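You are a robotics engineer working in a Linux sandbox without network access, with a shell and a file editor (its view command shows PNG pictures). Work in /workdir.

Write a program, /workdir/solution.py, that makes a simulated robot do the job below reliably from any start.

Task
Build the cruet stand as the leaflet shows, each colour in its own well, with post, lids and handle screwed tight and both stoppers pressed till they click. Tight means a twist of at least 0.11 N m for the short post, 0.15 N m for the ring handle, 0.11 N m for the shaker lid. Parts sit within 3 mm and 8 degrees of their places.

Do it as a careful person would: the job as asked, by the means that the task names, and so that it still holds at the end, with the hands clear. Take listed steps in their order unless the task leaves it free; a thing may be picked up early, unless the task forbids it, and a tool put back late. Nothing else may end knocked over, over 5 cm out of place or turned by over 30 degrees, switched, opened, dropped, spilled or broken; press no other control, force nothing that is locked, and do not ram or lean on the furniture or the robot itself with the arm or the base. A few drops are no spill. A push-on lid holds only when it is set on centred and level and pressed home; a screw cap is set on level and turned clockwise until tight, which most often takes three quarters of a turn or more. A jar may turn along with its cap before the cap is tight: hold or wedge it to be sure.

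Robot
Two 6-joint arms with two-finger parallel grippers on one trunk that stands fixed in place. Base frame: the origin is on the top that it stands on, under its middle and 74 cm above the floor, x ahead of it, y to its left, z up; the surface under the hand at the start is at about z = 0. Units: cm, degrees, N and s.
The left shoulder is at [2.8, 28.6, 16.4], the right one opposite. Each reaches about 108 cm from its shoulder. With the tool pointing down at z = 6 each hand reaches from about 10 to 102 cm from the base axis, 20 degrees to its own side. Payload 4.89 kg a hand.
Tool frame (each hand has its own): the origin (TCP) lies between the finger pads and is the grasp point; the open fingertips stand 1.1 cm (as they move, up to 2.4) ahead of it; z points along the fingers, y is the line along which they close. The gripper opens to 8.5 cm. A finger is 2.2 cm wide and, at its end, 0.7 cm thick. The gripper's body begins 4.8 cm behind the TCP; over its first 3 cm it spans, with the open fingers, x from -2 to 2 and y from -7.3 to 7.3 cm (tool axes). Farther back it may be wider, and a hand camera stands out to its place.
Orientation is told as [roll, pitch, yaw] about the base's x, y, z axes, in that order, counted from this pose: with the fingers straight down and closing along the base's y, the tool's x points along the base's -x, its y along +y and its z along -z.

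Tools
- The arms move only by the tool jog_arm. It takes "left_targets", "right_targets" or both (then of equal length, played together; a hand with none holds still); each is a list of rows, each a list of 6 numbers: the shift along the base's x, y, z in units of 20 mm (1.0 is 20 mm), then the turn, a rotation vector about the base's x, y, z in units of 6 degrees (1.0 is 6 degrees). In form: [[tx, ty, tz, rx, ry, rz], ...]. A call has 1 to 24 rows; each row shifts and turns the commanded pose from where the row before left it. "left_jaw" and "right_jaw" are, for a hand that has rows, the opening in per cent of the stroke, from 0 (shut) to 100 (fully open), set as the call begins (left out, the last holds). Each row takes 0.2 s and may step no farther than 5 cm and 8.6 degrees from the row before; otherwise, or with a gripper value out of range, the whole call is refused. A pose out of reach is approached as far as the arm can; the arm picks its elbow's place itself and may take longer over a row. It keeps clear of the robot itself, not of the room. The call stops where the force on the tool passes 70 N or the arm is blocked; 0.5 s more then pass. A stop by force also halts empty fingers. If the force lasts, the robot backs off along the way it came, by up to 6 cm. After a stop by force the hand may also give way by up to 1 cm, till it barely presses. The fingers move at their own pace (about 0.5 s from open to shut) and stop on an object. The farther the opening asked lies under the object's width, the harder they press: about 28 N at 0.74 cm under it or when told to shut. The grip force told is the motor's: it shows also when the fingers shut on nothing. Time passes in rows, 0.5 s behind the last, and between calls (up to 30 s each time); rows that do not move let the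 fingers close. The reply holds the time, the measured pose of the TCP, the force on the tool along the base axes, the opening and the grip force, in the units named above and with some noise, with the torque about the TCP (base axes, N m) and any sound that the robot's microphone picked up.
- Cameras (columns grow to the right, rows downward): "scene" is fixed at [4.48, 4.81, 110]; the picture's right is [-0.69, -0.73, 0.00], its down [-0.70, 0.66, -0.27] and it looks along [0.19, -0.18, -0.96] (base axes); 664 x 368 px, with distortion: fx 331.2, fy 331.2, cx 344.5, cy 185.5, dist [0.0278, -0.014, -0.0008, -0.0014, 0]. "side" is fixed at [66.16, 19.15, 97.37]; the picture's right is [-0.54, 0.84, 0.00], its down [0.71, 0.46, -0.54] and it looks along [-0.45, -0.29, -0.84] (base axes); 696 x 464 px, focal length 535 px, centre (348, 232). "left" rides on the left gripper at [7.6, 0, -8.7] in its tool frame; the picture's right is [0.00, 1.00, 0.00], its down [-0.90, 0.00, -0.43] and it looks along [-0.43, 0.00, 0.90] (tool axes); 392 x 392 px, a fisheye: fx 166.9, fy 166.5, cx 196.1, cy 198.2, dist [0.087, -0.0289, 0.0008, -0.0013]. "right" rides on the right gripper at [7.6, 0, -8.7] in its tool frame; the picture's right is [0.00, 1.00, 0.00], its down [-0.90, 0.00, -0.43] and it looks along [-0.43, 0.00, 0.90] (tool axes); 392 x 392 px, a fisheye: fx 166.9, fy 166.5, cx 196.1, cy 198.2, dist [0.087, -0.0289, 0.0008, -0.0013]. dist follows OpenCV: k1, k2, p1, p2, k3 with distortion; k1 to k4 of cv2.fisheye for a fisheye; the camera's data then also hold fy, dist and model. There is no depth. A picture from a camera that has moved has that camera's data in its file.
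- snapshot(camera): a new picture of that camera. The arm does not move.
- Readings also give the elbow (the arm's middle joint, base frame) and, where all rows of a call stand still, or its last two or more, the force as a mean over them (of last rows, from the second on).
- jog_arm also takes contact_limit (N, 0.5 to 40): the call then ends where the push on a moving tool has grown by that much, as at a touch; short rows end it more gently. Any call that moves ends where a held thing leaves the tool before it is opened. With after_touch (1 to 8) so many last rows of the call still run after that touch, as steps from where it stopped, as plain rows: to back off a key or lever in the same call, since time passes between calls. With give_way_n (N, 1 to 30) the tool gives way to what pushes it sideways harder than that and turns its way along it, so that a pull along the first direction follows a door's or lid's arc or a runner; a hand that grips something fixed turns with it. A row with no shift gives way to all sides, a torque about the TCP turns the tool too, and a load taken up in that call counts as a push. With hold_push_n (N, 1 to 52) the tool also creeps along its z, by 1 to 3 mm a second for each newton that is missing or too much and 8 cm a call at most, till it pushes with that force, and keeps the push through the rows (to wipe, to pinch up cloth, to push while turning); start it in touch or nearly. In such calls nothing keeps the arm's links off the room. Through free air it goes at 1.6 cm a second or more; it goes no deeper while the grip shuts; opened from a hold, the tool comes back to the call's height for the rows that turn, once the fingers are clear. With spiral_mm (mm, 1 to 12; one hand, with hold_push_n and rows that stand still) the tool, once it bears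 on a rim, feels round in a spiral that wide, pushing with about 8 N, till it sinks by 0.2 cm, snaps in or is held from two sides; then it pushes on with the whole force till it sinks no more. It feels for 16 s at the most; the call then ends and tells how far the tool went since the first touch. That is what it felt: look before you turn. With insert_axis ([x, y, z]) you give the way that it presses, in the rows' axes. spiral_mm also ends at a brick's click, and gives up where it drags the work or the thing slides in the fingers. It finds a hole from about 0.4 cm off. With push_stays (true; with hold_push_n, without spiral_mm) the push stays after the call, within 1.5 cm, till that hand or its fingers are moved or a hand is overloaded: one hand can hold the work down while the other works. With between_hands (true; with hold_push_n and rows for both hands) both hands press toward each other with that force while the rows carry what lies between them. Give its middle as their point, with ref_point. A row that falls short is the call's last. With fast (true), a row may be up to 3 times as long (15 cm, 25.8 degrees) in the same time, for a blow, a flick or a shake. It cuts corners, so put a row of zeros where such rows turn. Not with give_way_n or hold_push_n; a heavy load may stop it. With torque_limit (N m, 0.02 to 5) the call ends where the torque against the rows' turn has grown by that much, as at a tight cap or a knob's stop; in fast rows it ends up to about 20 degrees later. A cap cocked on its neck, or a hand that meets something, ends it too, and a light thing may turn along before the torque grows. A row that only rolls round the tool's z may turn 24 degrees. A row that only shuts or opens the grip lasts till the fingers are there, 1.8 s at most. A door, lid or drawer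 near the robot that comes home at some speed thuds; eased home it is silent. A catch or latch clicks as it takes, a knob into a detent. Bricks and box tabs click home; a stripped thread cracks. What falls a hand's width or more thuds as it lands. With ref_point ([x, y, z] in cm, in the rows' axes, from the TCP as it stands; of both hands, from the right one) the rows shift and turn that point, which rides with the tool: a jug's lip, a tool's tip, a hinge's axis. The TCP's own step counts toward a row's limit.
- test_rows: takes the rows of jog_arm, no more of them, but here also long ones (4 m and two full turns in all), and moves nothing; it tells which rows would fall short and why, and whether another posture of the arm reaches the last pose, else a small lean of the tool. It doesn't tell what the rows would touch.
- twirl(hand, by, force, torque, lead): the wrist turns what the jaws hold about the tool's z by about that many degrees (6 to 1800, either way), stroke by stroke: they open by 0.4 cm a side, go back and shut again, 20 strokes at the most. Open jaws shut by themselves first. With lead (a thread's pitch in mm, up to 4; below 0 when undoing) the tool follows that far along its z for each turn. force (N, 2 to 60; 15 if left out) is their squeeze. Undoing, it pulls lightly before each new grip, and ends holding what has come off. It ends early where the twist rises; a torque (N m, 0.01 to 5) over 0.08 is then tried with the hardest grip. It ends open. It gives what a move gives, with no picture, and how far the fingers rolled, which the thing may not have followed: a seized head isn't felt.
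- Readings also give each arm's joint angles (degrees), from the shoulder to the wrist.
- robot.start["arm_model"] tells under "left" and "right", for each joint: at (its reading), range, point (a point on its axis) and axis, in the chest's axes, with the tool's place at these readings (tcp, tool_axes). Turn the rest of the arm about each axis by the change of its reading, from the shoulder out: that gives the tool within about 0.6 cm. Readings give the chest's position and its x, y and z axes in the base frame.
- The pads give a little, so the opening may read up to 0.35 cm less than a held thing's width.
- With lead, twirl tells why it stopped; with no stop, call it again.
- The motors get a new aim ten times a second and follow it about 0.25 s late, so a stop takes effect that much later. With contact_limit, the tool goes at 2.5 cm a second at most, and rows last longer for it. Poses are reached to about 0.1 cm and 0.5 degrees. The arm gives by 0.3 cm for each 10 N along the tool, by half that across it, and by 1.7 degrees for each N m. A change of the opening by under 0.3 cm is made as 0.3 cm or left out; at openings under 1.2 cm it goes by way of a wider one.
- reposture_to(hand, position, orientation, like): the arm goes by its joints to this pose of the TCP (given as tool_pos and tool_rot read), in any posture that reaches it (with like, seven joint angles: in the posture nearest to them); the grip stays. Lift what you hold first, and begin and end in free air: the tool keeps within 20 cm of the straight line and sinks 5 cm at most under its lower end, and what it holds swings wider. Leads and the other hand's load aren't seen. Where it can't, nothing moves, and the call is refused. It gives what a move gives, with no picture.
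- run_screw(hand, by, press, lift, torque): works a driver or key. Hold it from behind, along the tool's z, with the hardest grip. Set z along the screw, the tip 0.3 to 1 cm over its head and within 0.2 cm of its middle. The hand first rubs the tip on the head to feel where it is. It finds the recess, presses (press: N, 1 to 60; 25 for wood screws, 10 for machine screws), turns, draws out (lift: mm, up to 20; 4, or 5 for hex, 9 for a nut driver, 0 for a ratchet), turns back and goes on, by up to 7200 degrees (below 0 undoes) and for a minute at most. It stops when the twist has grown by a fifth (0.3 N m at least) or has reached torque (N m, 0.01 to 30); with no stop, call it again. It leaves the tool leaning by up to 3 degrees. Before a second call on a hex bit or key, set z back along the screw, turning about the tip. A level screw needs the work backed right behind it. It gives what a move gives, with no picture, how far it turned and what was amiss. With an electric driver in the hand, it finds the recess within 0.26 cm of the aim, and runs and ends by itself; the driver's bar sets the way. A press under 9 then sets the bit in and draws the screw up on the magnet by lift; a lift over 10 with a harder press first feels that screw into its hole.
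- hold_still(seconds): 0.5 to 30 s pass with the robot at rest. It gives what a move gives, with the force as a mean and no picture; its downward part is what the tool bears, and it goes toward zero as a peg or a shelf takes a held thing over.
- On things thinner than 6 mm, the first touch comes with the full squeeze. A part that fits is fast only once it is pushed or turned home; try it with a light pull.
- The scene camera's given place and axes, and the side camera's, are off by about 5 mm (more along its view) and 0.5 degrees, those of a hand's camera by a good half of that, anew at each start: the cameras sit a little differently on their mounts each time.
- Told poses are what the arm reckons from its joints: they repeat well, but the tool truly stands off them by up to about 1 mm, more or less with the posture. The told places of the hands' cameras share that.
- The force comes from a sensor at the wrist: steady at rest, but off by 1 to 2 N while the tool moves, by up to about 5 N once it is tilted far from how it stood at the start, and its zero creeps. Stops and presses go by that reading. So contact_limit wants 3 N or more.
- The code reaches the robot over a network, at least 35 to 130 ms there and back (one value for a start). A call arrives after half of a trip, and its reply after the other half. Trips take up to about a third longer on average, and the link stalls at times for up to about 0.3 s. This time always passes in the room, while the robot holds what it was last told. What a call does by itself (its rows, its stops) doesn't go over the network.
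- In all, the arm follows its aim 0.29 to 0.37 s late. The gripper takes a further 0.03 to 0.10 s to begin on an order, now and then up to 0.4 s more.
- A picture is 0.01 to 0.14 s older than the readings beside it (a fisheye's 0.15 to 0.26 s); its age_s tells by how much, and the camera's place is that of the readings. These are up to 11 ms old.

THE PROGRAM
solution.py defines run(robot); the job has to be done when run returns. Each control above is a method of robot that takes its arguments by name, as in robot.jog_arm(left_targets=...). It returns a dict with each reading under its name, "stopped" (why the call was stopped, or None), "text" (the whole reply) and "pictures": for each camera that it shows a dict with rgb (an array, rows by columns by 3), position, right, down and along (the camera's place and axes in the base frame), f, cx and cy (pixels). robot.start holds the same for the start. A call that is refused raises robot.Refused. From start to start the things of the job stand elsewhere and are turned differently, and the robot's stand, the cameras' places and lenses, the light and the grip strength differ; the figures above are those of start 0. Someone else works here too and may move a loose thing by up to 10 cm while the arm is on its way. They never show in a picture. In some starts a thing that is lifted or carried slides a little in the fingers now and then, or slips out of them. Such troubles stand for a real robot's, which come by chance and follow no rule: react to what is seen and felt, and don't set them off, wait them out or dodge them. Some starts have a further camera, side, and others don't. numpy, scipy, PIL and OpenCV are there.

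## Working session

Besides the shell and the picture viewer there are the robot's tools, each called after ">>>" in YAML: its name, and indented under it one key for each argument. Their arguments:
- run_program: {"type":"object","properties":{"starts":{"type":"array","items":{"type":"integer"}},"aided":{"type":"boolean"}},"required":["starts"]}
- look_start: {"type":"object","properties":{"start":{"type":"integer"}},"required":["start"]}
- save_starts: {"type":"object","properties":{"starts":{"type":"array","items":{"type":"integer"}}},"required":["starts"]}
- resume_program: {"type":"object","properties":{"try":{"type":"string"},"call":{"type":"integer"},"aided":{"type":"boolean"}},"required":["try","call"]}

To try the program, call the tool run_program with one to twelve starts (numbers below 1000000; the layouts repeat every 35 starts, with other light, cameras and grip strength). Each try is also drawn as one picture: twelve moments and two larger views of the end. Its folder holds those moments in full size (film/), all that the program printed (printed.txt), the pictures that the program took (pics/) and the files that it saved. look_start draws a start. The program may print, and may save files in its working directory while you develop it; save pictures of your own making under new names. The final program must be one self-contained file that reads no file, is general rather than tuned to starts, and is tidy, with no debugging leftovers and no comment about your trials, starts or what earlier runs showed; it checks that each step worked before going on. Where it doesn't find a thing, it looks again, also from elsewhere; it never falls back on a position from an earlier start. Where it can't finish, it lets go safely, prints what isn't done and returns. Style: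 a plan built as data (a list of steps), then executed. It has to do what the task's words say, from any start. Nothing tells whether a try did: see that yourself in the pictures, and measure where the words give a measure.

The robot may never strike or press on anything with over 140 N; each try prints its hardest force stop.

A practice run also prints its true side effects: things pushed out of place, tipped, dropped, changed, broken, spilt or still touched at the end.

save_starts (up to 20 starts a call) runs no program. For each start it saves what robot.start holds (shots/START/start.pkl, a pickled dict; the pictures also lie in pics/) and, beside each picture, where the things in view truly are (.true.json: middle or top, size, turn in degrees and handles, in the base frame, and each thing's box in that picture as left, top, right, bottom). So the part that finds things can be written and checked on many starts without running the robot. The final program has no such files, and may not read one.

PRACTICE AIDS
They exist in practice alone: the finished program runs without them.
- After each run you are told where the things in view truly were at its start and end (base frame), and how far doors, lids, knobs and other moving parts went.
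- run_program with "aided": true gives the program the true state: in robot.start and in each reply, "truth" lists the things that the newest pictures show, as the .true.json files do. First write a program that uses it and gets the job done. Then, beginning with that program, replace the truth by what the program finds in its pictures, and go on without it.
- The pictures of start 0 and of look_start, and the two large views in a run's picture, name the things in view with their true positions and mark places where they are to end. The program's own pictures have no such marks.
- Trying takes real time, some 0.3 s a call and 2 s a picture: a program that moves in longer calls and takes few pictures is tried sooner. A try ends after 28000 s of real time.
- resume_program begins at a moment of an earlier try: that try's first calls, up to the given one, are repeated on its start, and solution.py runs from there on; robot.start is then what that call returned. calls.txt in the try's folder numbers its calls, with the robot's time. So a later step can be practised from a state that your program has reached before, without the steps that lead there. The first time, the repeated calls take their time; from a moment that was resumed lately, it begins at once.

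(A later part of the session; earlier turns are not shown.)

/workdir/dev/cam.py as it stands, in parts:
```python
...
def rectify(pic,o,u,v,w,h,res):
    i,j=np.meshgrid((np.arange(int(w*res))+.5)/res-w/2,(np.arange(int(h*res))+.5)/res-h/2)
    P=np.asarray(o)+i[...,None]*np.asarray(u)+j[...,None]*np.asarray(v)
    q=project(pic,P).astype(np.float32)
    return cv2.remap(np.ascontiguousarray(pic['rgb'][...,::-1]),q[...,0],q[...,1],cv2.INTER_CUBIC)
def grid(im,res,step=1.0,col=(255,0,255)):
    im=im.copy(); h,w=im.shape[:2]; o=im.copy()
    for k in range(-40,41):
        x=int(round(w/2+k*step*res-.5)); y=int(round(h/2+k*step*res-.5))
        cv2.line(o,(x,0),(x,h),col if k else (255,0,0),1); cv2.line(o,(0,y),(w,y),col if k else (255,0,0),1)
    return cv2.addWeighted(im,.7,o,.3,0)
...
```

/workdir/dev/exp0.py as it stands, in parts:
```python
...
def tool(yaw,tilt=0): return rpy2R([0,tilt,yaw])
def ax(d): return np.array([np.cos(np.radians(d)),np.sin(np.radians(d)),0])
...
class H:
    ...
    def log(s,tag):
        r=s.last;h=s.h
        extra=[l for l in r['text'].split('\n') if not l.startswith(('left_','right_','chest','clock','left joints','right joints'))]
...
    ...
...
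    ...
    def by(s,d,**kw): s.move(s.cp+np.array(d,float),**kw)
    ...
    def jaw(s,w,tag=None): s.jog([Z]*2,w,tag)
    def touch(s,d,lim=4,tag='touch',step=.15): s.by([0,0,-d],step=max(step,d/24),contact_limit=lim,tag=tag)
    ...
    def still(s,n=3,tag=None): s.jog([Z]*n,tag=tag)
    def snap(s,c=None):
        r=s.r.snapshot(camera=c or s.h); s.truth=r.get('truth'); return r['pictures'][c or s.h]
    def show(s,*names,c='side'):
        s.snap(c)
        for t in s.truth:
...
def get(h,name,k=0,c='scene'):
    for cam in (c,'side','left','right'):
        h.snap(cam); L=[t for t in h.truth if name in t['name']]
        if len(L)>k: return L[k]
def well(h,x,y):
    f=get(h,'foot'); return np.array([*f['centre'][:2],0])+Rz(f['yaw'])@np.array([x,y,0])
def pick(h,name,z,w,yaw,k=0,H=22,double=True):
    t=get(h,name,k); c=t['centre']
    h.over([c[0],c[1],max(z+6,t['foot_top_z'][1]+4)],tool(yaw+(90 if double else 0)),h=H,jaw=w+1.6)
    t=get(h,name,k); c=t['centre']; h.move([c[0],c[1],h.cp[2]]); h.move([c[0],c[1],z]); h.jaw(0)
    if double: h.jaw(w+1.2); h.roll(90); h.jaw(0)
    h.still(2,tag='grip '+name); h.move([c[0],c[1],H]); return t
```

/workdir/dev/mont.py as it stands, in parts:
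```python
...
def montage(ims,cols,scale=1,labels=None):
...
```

View /workdir/tmp/m.png

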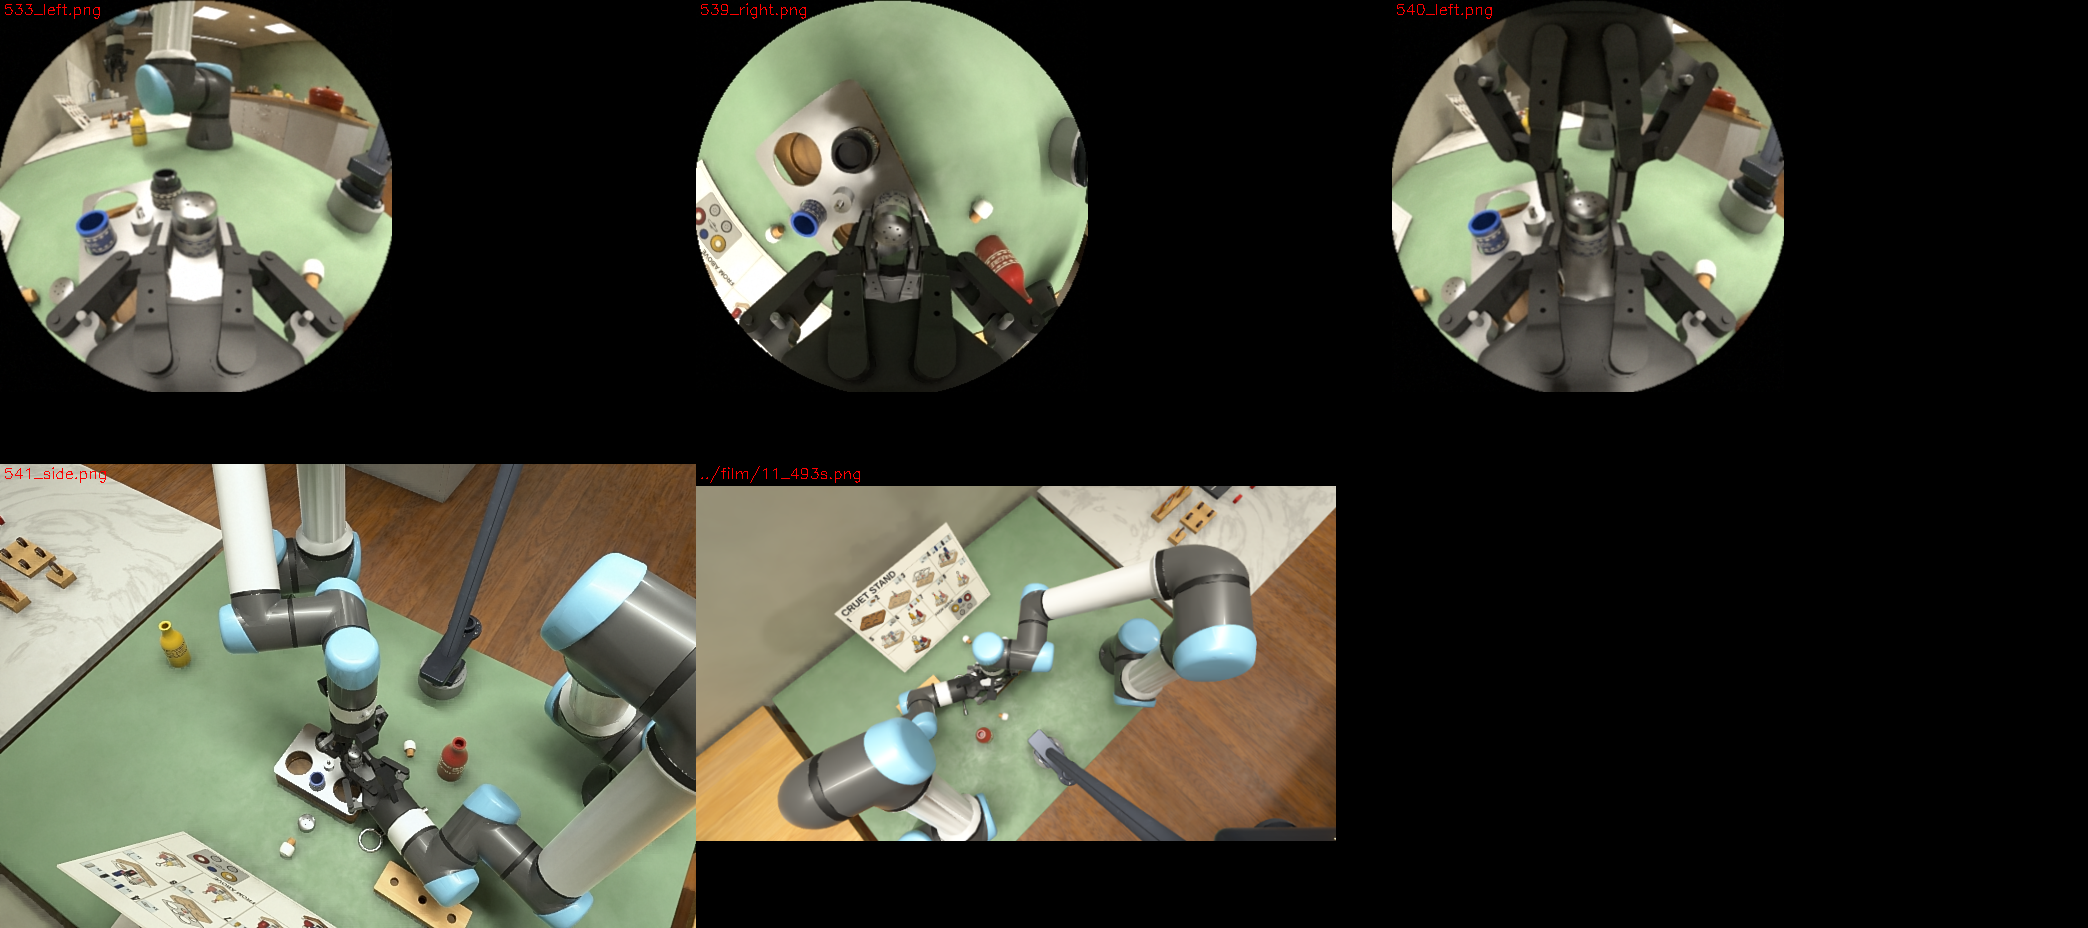

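```bash
cd /workdir; ls; ls dev runs; cat dev/exp0.py
```

```text
dev
pics
runs
shots
solution.py
start0
tmp
dev:
base0.py
cam.py
exp0.py
last.sh
mont.py
plot_layouts.py
truth.py

runs:
003_start0
004_start0
005_start0
006_start0
007_start0
008_start0
009_start0
010_start0
011_start0
012_start0
013_start0
014_start0
015_start0
016_start0
017_start0
import numpy as np, pickle, time
from scipy.spatial.transform import Rotation as Rot
DOWN=np.diag([-1.,1,-1]); UP=np.array([0,0,1.])
def rpy2R(r): return Rot.from_euler('xyz',r,degrees=True).as_matrix()@DOWN
def tool(yaw,tilt=0): return rpy2R([0,tilt,yaw])
def ax(d): return np.array([np.cos(np.radians(d)),np.sin(np.radians(d)),0])
def Rz(d): return Rot.from_euler('z',d,degrees=True).as_matrix()
Z=[0.]*6
class H:
    def __init__(s,robot,side):
        s.r=robot; s.h=side; s.take(robot.start); s.sync()
    def take(s,r):
        s.last=r; h=s.h
        s.p=np.array(r[h+'_tool_pos']); s.R=rpy2R(r[h+'_tool_rot']); s.w=r[h+'_width']; s.q=r[h+'_joint angles']
        s.F=np.array(r.get(h+'_mean force') or r[h+'_wrist_force']); s.T=np.array(r[h+'_wrist_torque'])
    def sync(s): s.cp,s.cR=s.p.copy(),s.R.copy()
    def log(s,tag):
        r=s.last;h=s.h
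        extra=[l for l in r['text'].split('\n') if not l.startswith(('left_','right_','chest','clock','left joints','right joints'))]
        print(tag,r[h+'_tool_pos'],r[h+'_tool_rot'],'F',s.F.round(1).tolist(),'T',r[h+'_wrist_torque'],'w',s.w,r[h+'_grip_force'],'q7',s.q[6],' | '.join(e.split('; the commanded')[0] for e in extra)[:330])
    def jog(s,rows,jaw=None,tag=None,**kw):
        a={s.h+'_targets':[[float(x) for x in r] for r in rows]}
        if jaw is not None: a[s.h+'_jaw']=float(np.clip(jaw/8.53*100,0,100))
        s.take(s.r.jog_arm(**a,**kw))
        if s.last['stopped'] or 'hold_push_n' in kw or 'give_way_n' in kw or 'ref_point' in kw: s.sync()
        else:
            for r in rows:
                s.cp=s.cp+np.array(r[:3])*2; s.cR=Rot.from_rotvec(np.array(r[3:])*6,degrees=True).as_matrix()@s.cR
        if tag or s.last['stopped']: s.log(tag or 'STOP')
        return s.last
    def move(s,p,R=None,jaw=None,step=4.5,tag=None,still=0,again=True,**kw):
        if R is None: R=s.cR
        d=np.array(p,float)-s.cp; w=Rot.from_matrix(R@s.cR.T).as_rotvec(degrees=True)
        n=max(1,int(np.ceil(max(np.linalg.norm(d)/step,np.linalg.norm(w)/8.4))))
        rows=[list(d/n/2)+list(w/n/6)]*n+[Z]*still
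        while rows:
            s.jog(rows[:24],jaw,tag if len(rows)<=24 else None,**kw); rows=rows[24:]
            if s.last['stopped']: return
        e=np.linalg.norm(s.p-p); a=np.degrees(Rot.from_matrix(R@s.R.T).magnitude())
        if (e>.22 or a>1.3) and not kw:
            s.sync()
            if again: s.move(p,R,tag=tag,still=still,again=False)
            else: s.log('SHORT %s'%np.round(p,1))
    def by(s,d,**kw): s.move(s.cp+np.array(d,float),**kw)
    def over(s,p,R=None,h=22,jaw=None,**kw):
        if s.cp[2]<h-.1: s.move([s.cp[0],s.cp[1],h])
        s.move([p[0],p[1],max(h,p[2])],R,jaw=jaw); s.move(p,R,**kw)
    def jaw(s,w,tag=None): s.jog([Z]*2,w,tag)
    def touch(s,d,lim=4,tag='touch',step=.15): s.by([0,0,-d],step=max(step,d/24),contact_limit=lim,tag=tag)
    def roll(s,deg,step=20,tag=None,lead=0,**kw):
        n=int(np.ceil(abs(deg)/step)); z=s.cR[:,2]
        s.jog([list(z*lead*deg/360/n/2)+list(z*deg/n/6)]*n,tag=tag,**kw)
    def still(s,n=3,tag=None): s.jog([Z]*n,tag=tag)
    def snap(s,c=None):
        r=s.r.snapshot(camera=c or s.h); s.truth=r.get('truth'); return r['pictures'][c or s.h]
    def show(s,*names,c='side'):
        s.snap(c)
        for t in s.truth:
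            if any(n in t['name'] for n in names): print('   ',t['name'][-8:],t['centre'],t['yaw'],t['tilt'],t['foot_top_z'])
    def call(s,name,tag=None,**kw):
        s.take(getattr(s.r,name)(hand=s.h,**kw)); s.sync(); s.log(tag or name)
def get(h,name,k=0,c='scene'):
    for cam in (c,'side','left','right'):
        h.snap(cam); L=[t for t in h.truth if name in t['name']]
        if len(L)>k: return L[k]
def well(h,x,y):
    f=get(h,'foot'); return np.array([*f['centre'][:2],0])+Rz(f['yaw'])@np.array([x,y,0])
def pick(h,name,z,w,yaw,k=0,H=22,double=True):
    t=get(h,name,k); c=t['centre']
    h.over([c[0],c[1],max(z+6,t['foot_top_z'][1]+4)],tool(yaw+(90 if double else 0)),h=H,jaw=w+1.6)
    t=get(h,name,k); c=t['centre']; h.move([c[0],c[1],h.cp[2]]); h.move([c[0],c[1],z]); h.jaw(0)
    if double: h.jaw(w+1.2); h.roll(90); h.jaw(0)
    h.still(2,tag='grip '+name); h.move([c[0],c[1],H]); return t
```

```bash
cd /workdir; cat dev/cam.py dev/truth.py dev/mont.py dev/last.sh; cat start0/pics/000_left.json; cat start0/pics/000_scene.json; cat shots/0/pics/*scene.true.json | head -c 5000
```

```text
import numpy as np, cv2
def project(pic,P):
    P=np.asarray(P,float); d=P-pic['position']
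    x=d@pic['right']; y=d@pic['down']; z=d@pic['along']
    k=pic.get('dist'); m=pic.get('model')
    if m=='fisheye':
        r=np.hypot(x,y)+1e-9; th=np.arctan2(r,z); t2=th*th
        s=th*(1+t2*(k[0]+t2*(k[1]+t2*(k[2]+t2*k[3]))))/r
        a,b=x*s,y*s
    else:
        a,b=x/z,y/z
        if k is not None:
            r2=a*a+b*b; g=1+r2*(k[0]+r2*(k[1]+r2*k[4]))
            a,b=a*g+2*k[2]*a*b+k[3]*(r2+2*a*a),b*g+k[2]*(r2+2*b*b)+2*k[3]*a*b
    return np.stack([pic['cx']+pic['f']*a,pic['cy']+pic.get('fy',pic['f'])*b],-1)
def rectify(pic,o,u,v,w,h,res):
    i,j=np.meshgrid((np.arange(int(w*res))+.5)/res-w/2,(np.arange(int(h*res))+.5)/res-h/2)
    P=np.asarray(o)+i[...,None]*np.asarray(u)+j[...,None]*np.asarray(v)
    q=project(pic,P).astype(np.float32)
    return cv2.remap(np.ascontiguousarray(pic['rgb'][...,::-1]),q[...,0],q[...,1],cv2.INTER_CUBIC)
def grid(im,res,step=1.0,col=(255,0,255)):
    im=im.copy(); h,w=im.shape[:2]; o=im.copy()
    for k in range(-40,41):
        x=int(round(w/2+k*step*res-.5)); y=int(round(h/2+k*step*res-.5))
        cv2.line(o,(x,0),(x,h),col if k else (255,0,0),1); cv2.line(o,(0,y),(w,y),col if k else (255,0,0),1)
    return cv2.addWeighted(im,.7,o,.3,0)
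def ax(deg): a=np.radians(deg); return np.array([np.cos(a),np.sin(a),0])
import json,glob
def truth(s):
    T={}
    for f in sorted(glob.glob(f'/workdir/shots/{s}/pics/*.true.json')):
        for t in json.load(open(f))['things']:
            T[(t['name'],tuple(t['centre']))]=t
    return [T[k] for k in sorted(T)]
import sys,cv2,numpy as np
def montage(ims,cols,scale=1,labels=None):
    ims=[cv2.resize(i,None,fx=scale,fy=scale,interpolation=cv2.INTER_CUBIC if scale>1 else cv2.INTER_AREA) for i in ims]
    h=max(i.shape[0] for i in ims); w=max(i.shape[1] for i in ims)
    rows=(len(ims)+cols-1)//cols
    M=np.zeros((rows*h,cols*w,3),np.uint8)
    for k,i in enumerate(ims):
        r,c=divmod(k,cols)
        if i.ndim==2: i=cv2.cvtColor(i,cv2.COLOR_GRAY2BGR)
        M[r*h:r*h+i.shape[0],c*w:c*w+i.shape[1]]=i
        if labels: cv2.putText(M,str(labels[k]),(c*w+3,r*h+14),0,0.5,(0,0,255),1)
    return M
if __name__=='__main__':
    out,cols,scale=sys.argv[1],int(sys.argv[2]),float(sys.argv[3])
    fs=sys.argv[4:]
    cv2.imwrite(out,montage([cv2.imread(f) for f in fs],cols,scale,[f[-28:] for f in fs]))
#!/bin/bash
# montage of the last run's pictures: last.sh cols scale [tail count]
d=$(ls -d /workdir/runs/* | tail -1); cd $d/pics
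python3 /workdir/dev/mont.py /workdir/tmp/m.png $1 $2 $(ls *.png | grep -v '^000' | grep -E "${4:-png}" | tail -${3:-100})
{"position": [56.62, 14.36, 33.91], "right": [0.0006, 1.0, -0.0012], "down": [0.9033, -0.0, 0.4292], "along": [0.4292, -0.0014, -0.9033], "f": 166.9, "cx": 196.1, "cy": 198.2, "fy": 166.5, "dist": [0.087, -0.0289, 0.0008, -0.0013], "model": "fisheye", "age_s": 0.238}{"position": [4.48, 4.81, 110.0], "right": [-0.685, -0.7285, 0.0], "down": [-0.7021, 0.6602, -0.2669], "along": [0.1944, -0.1828, -0.9637], "f": 331.2, "cx": 344.5, "cy": 185.5, "fy": 331.2, "dist": [0.0278, -0.014, -0.0008, -0.0014, 0], "model": "radial", "age_s": 0.048}{"time_s": 0.0, "things": [{"name": "cruet stand foot", "centre": [32.1, -7.8, 1.6], "size": [17.6, 12.4, 3.2], "yaw": -88.0, "tilt": 0, "foot_top_z": [0.0, 3.2], "box": [285, 159, 345, 219]}, {"name": "guard plate", "centre": [33.3, -38.1, 0.9], "size": [17.6, 12.4, 1.8], "yaw": 91.0, "tilt": 0, "foot_top_z": [0.0, 1.8], "handles": [[33.3, -38.1, 1.1]], "box": [348, 105, 404, 157]}, {"name": "oil cruet", "centre": [26.3, -52.3, 5.9], "size": [5.0, 5.0, 11.8], "yaw": -41.0, "tilt": 0, "foot_top_z": [0.0, 11.8], "box": [411, 99, 429, 125]}, {"name": "vinegar cruet", "centre": [18.0, 11.3, 5.9], "size": [5.0, 5.0, 11.8], "yaw": -11.0, "tilt": 0, "foot_top_z": [0.0, 11.8], "box": [290, 250, 309, 267]}, {"name": "salt shaker", "centre": [43.6, -21.8, 3.5], "size": [3.4, 3.4, 7.0], "yaw": 21.0, "tilt": 0, "foot_top_z": [0.0, 7.0], "box": [317, 129, 327, 145]}, {"name": "pepper shaker", "centre": [49.0, 5.9, 3.5], "size": [3.4, 3.4, 7.0], "yaw": -46.0, "tilt": 0, "foot_top_z": [0.0, 7.0], "box": [243, 172, 258, 186]}, {"name": "toothpick cup", "centre": [11.5, -24.4, 3.1], "size": [2.8, 2.8, 6.2], "yaw": -57.0, "tilt": 0, "foot_top_z":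 [0.0, 6.2], "box": [389, 191, 398, 203]}, {"name": "short post", "centre": [19.1, -9.9, 0.9], "size": [1.8, 1.8, 5.4], "yaw": -156.0, "tilt": 90, "foot_top_z": [0.0, 1.8], "box": [338, 207, 354, 216]}, {"name": "ring handle", "centre": [34.3, 7.9, 0.6], "size": [4.8, 1.5, 14.5], "yaw": 60.0, "tilt": 92, "foot_top_z": [-0.4, 1.5], "box": [267, 195, 282, 238]}, {"name": "shaker lid", "centre": [42.2, -6.1, 0.9], "size": [3.3, 3.3, 1.7], "yaw": 79.0, "tilt": 0, "foot_top_z": [0.0, 1.7], "box": [287, 167, 297, 177]}, {"name": "shaker lid", "centre": [42.7, 1.4, 0.9], "size": [3.3, 3.3, 1.7], "yaw": -152.0, "tilt": 0, "foot_top_z": [0.0, 1.7], "box": [269, 180, 280, 190]}, {"name": "cruet stopper", "centre": [47.8, -6.2, 1.3], "size": [2.5, 2.5, 3.3], "yaw": -176.0, "tilt": 90, "foot_top_z": [0.0, 2.5], "box": [277, 154, 286, 164]}, {"name": "cruet stopper", "centre": [18.7, 2.6, 1.3], "size": [2.5, 2.5, 3.3], "yaw": 33.0, "tilt": 90, "foot_top_z": [0.0, 2.5], "box": [313, 234, 324, 243]}, {"name": "leaflet", "centre": [64.4, -3.1, 13.3], "size": [42.0, 19.3, 26.5], "yaw": -87.0, "tilt": 0, "foot_top_z": [0.0, 26.5], "box": [152, 37, 305, 193]}, {"name": "parts block", "centre": [43.0, 18.5, 1.2], "size": [16.0, 5.6, 2.4], "yaw": -90.0, "tilt": 0, "foot_top_z": [0.0, 2.4], "box": [207, 195, 259, 242]}]}
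```

View /workdir/start0/pics/000_side.png

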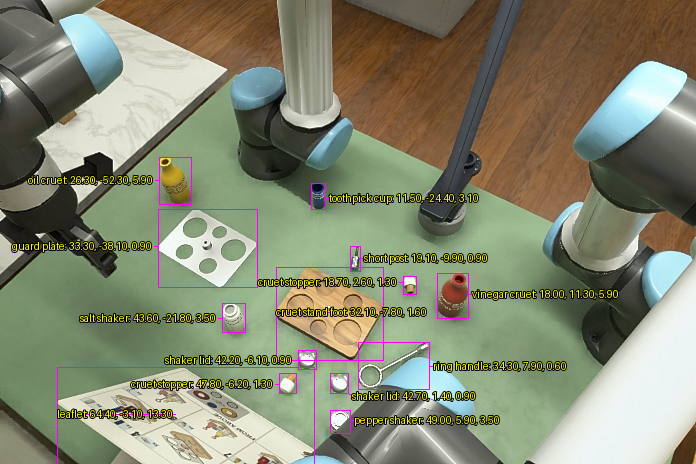

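```bash
cd /workdir; cat solution.py | tail -40; tail -30 runs/013_start0/calls.txt; ls runs/013_start0
```

```text
        s.jog([list(z*lead*deg/360/n/2)+list(z*deg/n/6)]*n,tag=tag,**kw)
    def still(s,n=3,tag=None): s.jog([Z]*n,tag=tag)
    def snap(s,c=None):
        r=s.r.snapshot(camera=c or s.h); s.truth=r.get('truth'); return r['pictures'][c or s.h]
    def show(s,*names,c='side'):
        s.snap(c)
        for t in s.truth:
            if any(n in t['name'] for n in names): print('   ',t['name'][-8:],t['centre'],t['yaw'],t['tilt'],t['foot_top_z'])
    def call(s,name,tag=None,**kw):
        s.take(getattr(s.r,name)(hand=s.h,**kw)); s.sync(); s.log(tag or name)
def get(h,name,k=0,c='scene'):
    for cam in (c,'side','left','right'):
        h.snap(cam); L=[t for t in h.truth if name in t['name']]
        if len(L)>k: return L[k]
def well(h,x,y):
    f=get(h,'foot'); return np.array([*f['centre'][:2],0])+Rz(f['yaw'])@np.array([x,y,0])
def pick(h,name,z,w,yaw,k=0,H=22,double=True):
    t=get(h,name,k); c=t['centre']
    h.over([c[0],c[1],max(z+6,t['foot_top_z'][1]+4)],tool(yaw+(90 if double else 0)),h=H,jaw=w+1.6)
    t=get(h,name,k); c=t['centre']; h.move([c[0],c[1],h.cp[2]]); h.move([c[0],c[1],z]); h.jaw(0)
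    if double: h.jaw(w+1.2); h.roll(90); h.jaw(0)
    h.still(2,tag='grip '+name); h.move([c[0],c[1],H]); return t
def run(robot):
    L=H(robot,'left'); R=H(robot,'right')
    h=L
    def rd(tag):
        h.snap('right'); t={x['name']:x for x in h.truth}
        lid=[x for x in h.truth if 'lid' in x['name'] and x['centre'][2]>3]
        extra=[l[:60] for l in h.last['text'].split('\n') if not l.startswith(('left','right','chest','clock'))]
        s=t.get('salt shaker',{}).get('yaw')
        print(tag,h.last['right_tool_rot'][2],h.p[2],'F',h.F.round(0),'Tz',h.T[2],'L',h.last['left_wrist_torque'][2],'salt',s,'rel',[(x['yaw']-s)%360 for x in lid if s is not None],extra)
    h.jaw(4.4); h.still(); h.sync(); h.by([0,0,12]); h.move([36,12,22],tool(-90)); 
    c=np.array(get(h,'salt')['centre']); c[2]=6.15
    T=tool(65,80); h.move([34,10,24],tool(0,10)); h.move([34,10,24],tool(65,40)); h.move([34,10,20],T,tag='tilted')
    p=c-T[:,2]*1.6
    h.move(p-T[:,2]*3+UP*5,jaw=5.0); h.move(p-T[:,2]*3); h.move(p,contact_limit=5,step=.5,tag='in'); h.jaw(0,'hold'); h.snap()
    h=R
    h.move([45,-40,25],tool(0)); h.move([c[0],c[1]-6,20],tool(65),jaw=4.6,tag='a'); h.move([c[0],c[1],16],tag='b'); h.move([c[0],c[1],10.15],tag='c'); h.jaw(0,'grip'); h.snap(); L.snap(); h.snap('side')
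    for i in range(24):
        h.roll(10 if i<6 else 3,step=5); rd('r')
355 352.9 s jog_arm
356 352.9 s snapshot
357 352.9 s snapshot
358 357.8 s jog_arm
359 357.8 s snapshot
360 359.1 s jog_arm
361 360.3 s jog_arm
362 360.3 s snapshot
363 360.4 s snapshot
364 361.2 s jog_arm
365 363.0 s jog_arm
366 364.0 s jog_arm
367 364.0 s snapshot
368 364.9 s jog_arm
369 365.9 s jog_arm
370 367.7 s jog_arm
371 368.7 s jog_arm
372 369.9 s jog_arm
373 369.9 s snapshot
374 371.9 s jog_arm
375 373.5 s jog_arm
376 373.5 s snapshot
377 373.6 s snapshot
378 377.9 s jog_arm
379 378.0 s snapshot
380 379.2 s jog_arm
381 380.4 s jog_arm
382 380.5 s snapshot
383 381.7 s jog_arm
384 381.7 s snapshot
calls.txt
film
film.png
pics
printed.txt
solution.py
```

```bash
cd /workdir; python3 - <<'E'
import pickle,sys
sys.path.insert(0,'dev')
from cam import *; from mont import montage
D=pickle.load(open('runs/004_start0/close.pkl','rb'))
print(type(D), len(D))
for k,d in (D.items() if isinstance(D,dict) else enumerate(D)):
    if isinstance(d,dict): print(k,list(d.keys())[:5], np.round(d.get('position',0),1))
    else: print(k,[type(x) for x in d], [x for x in d if not isinstance(x,dict)][:2])
E
```

```text
<class 'dict'> 11
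block [<class 'dict'>, <class 'dict'>] []
handle [<class 'dict'>] []
stop2 [<class 'dict'>, <class 'dict'>] []
lid2 [<class 'dict'>, <class 'dict'>] []
post [<class 'dict'>, <class 'dict'>] []
foot [<class 'dict'>, <class 'dict'>, <class 'dict'>, <class 'dict'>] []
vin [<class 'dict'>, <class 'dict'>] []
pep [<class 'dict'>] []
plate [<class 'dict'>, <class 'dict'>] []
salt [<class 'dict'>, <class 'dict'>] []
cup [<class 'dict'>] []
```

```bash
cd /workdir; python3 - <<'E'
import pickle,sys
sys.path.insert(0,'dev')
from cam import *; from mont import montage
D=pickle.load(open('runs/004_start0/close.pkl','rb'))
ims=[];lab=[]
for k,c,w in [('handle',(34.3,7.9,.6),20),('stop2',(18.7,2.6,1.2),8),('lid2',(45,-4,1.2),16),('post',(19.1,-9.9,.9),8),('block',(43,18.5,2.4),20),('vin',(18,11.3,8),14)]:
    p=D[k][0]
    ims.append(grid(rectify(p,c,[1,0,0],[0,-1,0],w,w,440/w),440/w,1)); lab.append(f'{k} {np.round(p["position"],1)}')
cv2.imwrite('tmp/m.png',montage(ims,3,1,lab))
E
```

```text
(no output)
```

View /workdir/tmp/m.png

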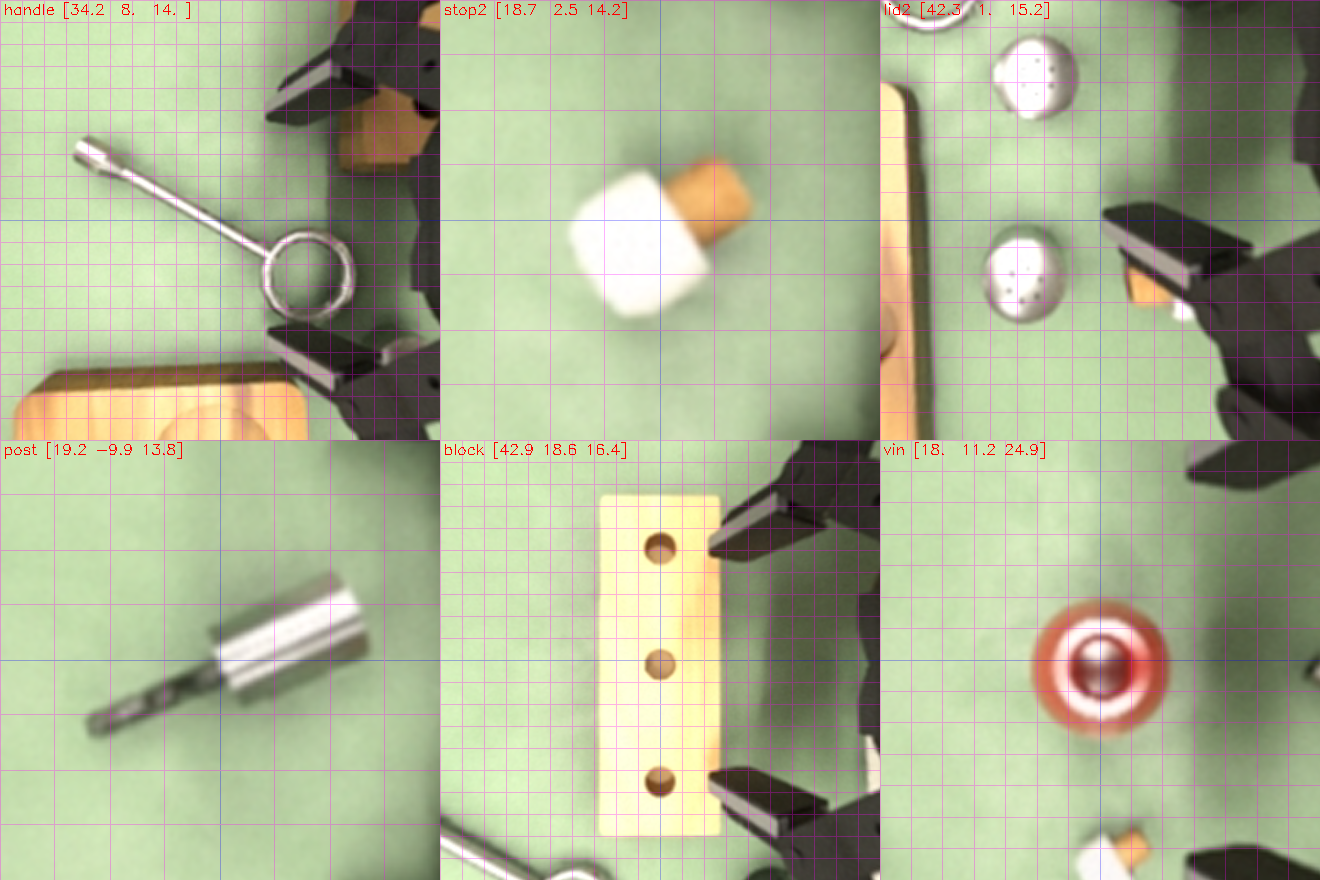

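```bash
cd /workdir; cat dev/exp0.py > solution.py; cat >> solution.py <<'E'
def run(robot):
    L=H(robot,'left'); R=H(robot,'right')
    h=L; h.log('start')
    f=get(h,'foot'); print(f); fy=f['yaw']; print(get(h,'plate'))
    h.move([h.cp[0],h.cp[1],26])
    pick(h,'vinegar',7.8,5.0,fy+90,H=26,double=False)
    p=well(h,5.2,2.2); h.move([p[0],p[1],26]); h.move([p[0],p[1],13.4],still=2); h.snap(); h.show('vinegar','plate')
    h.touch(5.0,tag='vin down'); h.show('vinegar','plate','foot'); h.jaw(6.0); h.by([0,0,17]); h.show('vinegar','plate','foot')
    h.move([40,25,30])
    h=R; h.move([30,-60,28],tool(0))
    pick(h,'oil',7.8,5.0,fy+90,H=26,double=False)
    p=well(h,-5.2,2.2); h.move([p[0],p[1],26]); h.move([p[0],p[1],13.4],still=2); h.snap(); h.show('oil','plate')
    h.touch(5.0,tag='oil down'); h.show('oil','plate','foot'); h.jaw(6.0); h.by([0,0,17]); h.show('oil','plate','foot')
    h.move([40,-50,30]); h.snap('side')
E
```

```text
(no output)
```

>>> resume_program:
  try: "013_start0"
  call: 384
  aided: true

```text
start 0: the program ran to its end; ended at 435 s after 45 calls; force stops 0; side effects: none; picture: runs/018_start0/film.png
truly, at the start (base frame, cm): cruet stand foot middle [32.1, -7.8, 1.6], turned -88.0 degrees; guard plate middle [33.3, -38.1, 0.9], turned 91.0 degrees; oil cruet middle [26.3, -52.3, 5.9], turned -41.0 degrees; vinegar cruet middle [18.0, 11.3, 5.9], turned -11.0 degrees; salt shaker middle [43.6, -21.8, 3.5], turned 21.0 degrees; pepper shaker middle [49.0, 5.9, 3.5], turned -46.0 degrees; toothpick cup middle [11.5, -24.4, 3.1], turned -57.0 degrees; short post middle [19.1, -9.9, 0.9], turned -156.0 degrees; ring handle middle [34.3, 7.9, 0.6], turned 60.0 degrees; shaker lid middle [42.2, -6.1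, 0.9], turned 79.0 degrees; shaker lid middle [42.7, 1.4, 0.9], turned -152.0 degrees; cruet stopper middle [47.8, -6.2, 1.3], turned -176.0 degrees; cruet stopper middle [18.7, 2.6, 1.3], turned 33.0 degrees; leaflet middle [64.4, -3.1, 13.3], turned -87.0 degrees; parts block middle [43.0, 18.5, 1.2], turned -90.0 degrees
truly, at the end (base frame, cm): cruet stand foot middle [32.0, -7.8, 1.6], turned -88.0 degrees; guard plate middle [32.0, -7.8, 5.5], turned -88.0 degrees; oil cruet middle [34.0, -2.6, 7.1], turned -41.0 degrees; vinegar cruet middle [34.4, -13.0, 7.1], turned -10.0 degrees; salt shaker middle [28.3, -4.7, 4.7], turned 23.0 degrees; pepper shaker middle [28.6, -11.2, 4.7], turned -44.0 degrees; toothpick cup middle [36.0, -7.7, 4.3], turned -55.0 degrees; short post middle [32.0, -7.8, 4.7], turned -37.0 degrees; ring handle middle [34.3, 7.9, 0.6], turned 60.0 degrees; shaker lid middle [42.2, -6.1, 0.9], turned 79.0 degrees; shaker lid middle [42.7, 1.4, 0.9], turned -152.0 degrees; cruet stopper middle [47.8, -6.2, 1.3], turned -176.0 degrees; cruet stopper middle [18.7, 2.6, 1.3], turned 33.0 degrees; parts block middle [43.0, 18.5, 1.2], turned -90.0 degrees; leaflet middle [64.4, -3.1, 13.3], turned -87.0 degrees
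start [28.62, -11.02, 17.99] [-0.1, 0.1, -87.8] F [0.1, -0.2, 0.2] T [0.03, 0.04, 0.0] w 4.36 0.1 q7 -34.4 taken
{'name': 'cruet stand foot', 'centre': [32.0, -7.8, 1.6], 'size': [17.6, 12.4, 3.2], 'yaw': -88.0, 'tilt': 0, 'foot_top_z': [0.0, 3.2]}
{'name': 'guard plate', 'centre': [32.0, -7.8, 5.5], 'size': [17.6, 12.4, 1.8], 'yaw': -87.0, 'tilt': 0, 'foot_top_z': [4.6, 6.4], 'handles': [[32.0, -7.8, 5.7]]}
grip vinegar [17.94, 11.25, 7.83] [0.1, 0.1, 1.9] F [0.0, 0.1, 0.6] T [-0.01, 0.02, 0.03] w 4.92 28.2 q7 46.8 
    rd plate [32.0, -7.8, 5.5] -87.0 0 [4.6, 6.4]
    ar cruet [34.4, -13.0, 11.2] -10.0 0 [5.3, 17.1]
vin down [34.33, -13.0, 9.3] [0.1, 0.1, 1.9] F [0.2, 0.2, 0.9] T [-0.01, 0.06, 0.01] w 4.92 27.9 q7 52.2 stopped in row 22 (left hand): the force on the tool changed by as much as was asked
    and foot [32.0, -7.8, 1.6] -88.0 0 [0.0, 3.2]
    rd plate [32.0, -7.8, 5.5] -87.0 0 [4.6, 6.4]
    ar cruet [34.4, -13.0, 7.1] -10.0 0 [1.2, 13.0]
    and foot [32.0, -7.8, 1.6] -88.0 0 [0.0, 3.2]
    rd plate [32.0, -7.8, 5.5] -87.0 0 [4.6, 6.4]
    ar cruet [34.4, -13.0, 7.1] -10.0 0 [1.2, 13.0]
grip oil [26.18, -52.4, 7.79] [-0.2, -0.2, 1.9] F [-0.2, 0.3, -0.9] T [-0.08, -0.06, 0.01] w 5.0 28.0 q7 -65.5 
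    rd plate [32.0, -7.8, 5.5] -87.0 0 [4.6, 6.4]
    il cruet [33.9, -2.6, 11.6] -41.0 0 [5.7, 17.5]
oil down [33.91, -2.6, 8.99] [-0.2, -0.2, 1.9] F [-0.6, 0.9, 0.3] T [-0.18, -0.07, 0.02] w 5.0 27.3 q7 36.8 stopped in row 23 (right hand): the force on the tool changed by as much as was asked
    and foot [32.0, -7.8, 1.6] -88.0 0 [0.0, 3.2]
    rd plate [32.0, -7.8, 5.5] -88.0 0 [4.6, 6.4]
    il cruet [34.0, -2.6, 7.1] -41.0 0 [1.2, 13.0]
    and foot [32.0, -7.8, 1.6] -88.0 0 [0.0, 3.2]
    rd plate [32.0, -7.8, 5.5] -88.0 0 [4.6, 6.4]
    il cruet [34.0, -2.6, 7.1] -41.0 0 [1.2, 13.0]
```

```bash
cd /workdir; tail -1 runs/018_start0/calls.txt; cat dev/exp0.py > solution.py; cat >> solution.py <<'E'
def run(robot):
    L=H(robot,'left'); R=H(robot,'right')
    h=L
    h.snap('scene'); t=[x for x in h.truth if 'stopper' in x['name'] and x['centre'][0]<25][0]
    c=ax(t['yaw']); P=np.array(t['centre']); P[2]=1.25
    T=tool(t['yaw']+180,45); X=P-0.8*c
    p=X+T[:,2]*(0.45-2.39)
    h.move([30,20,28],tool(-70)); h.move([p[0],p[1],25],tool(t['yaw']+180,0),jaw=4.0); h.move([p[0],p[1],12],T); h.move(p+UP*1.5,still=2); h.snap()
    h.move(p,step=.3,contact_limit=4,tag='down'); h.jaw(0,'grip'); h.still(); h.snap()
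    g=np.linalg.inv(h.R)@(P+1.65*c-h.p); print('cork tip in tool',g)
    h.by([0,0,20]); h.snap()
    v=get(h,'vinegar'); m=np.array([*v['centre'][:2],13.0])
    T2=tool(-110,-45)
    h.move([25,0,25],tool(-130,0)); h.move(m+UP*6-T2@g,T2); h.move(m+UP*.5-T2@g,still=3,tag='over'); h.snap(); h.show('stopper','vinegar')
    h.touch(2.5,tag='in'); h.snap(); h.show('stopper','vinegar')
    h.jaw(3.8,'open'); h.by([0,0,6],still=2); h.snap(); h.show('stopper','vinegar')
    h.move([m[0],m[1],22],tool(-90),jaw=0); h.move([m[0],m[1],19.0]); h.touch(3,tag='top'); h.show('stopper')
    for i in range(14):
        h.by([0,0,-.15],tag='press',again=False,contact_limit=40); h.show('stopper')
        if h.F[2]>40: break
    h.by([0,0,8]); h.show('stopper','vinegar')
E
```

```text
429 435.0 s snapshot
```

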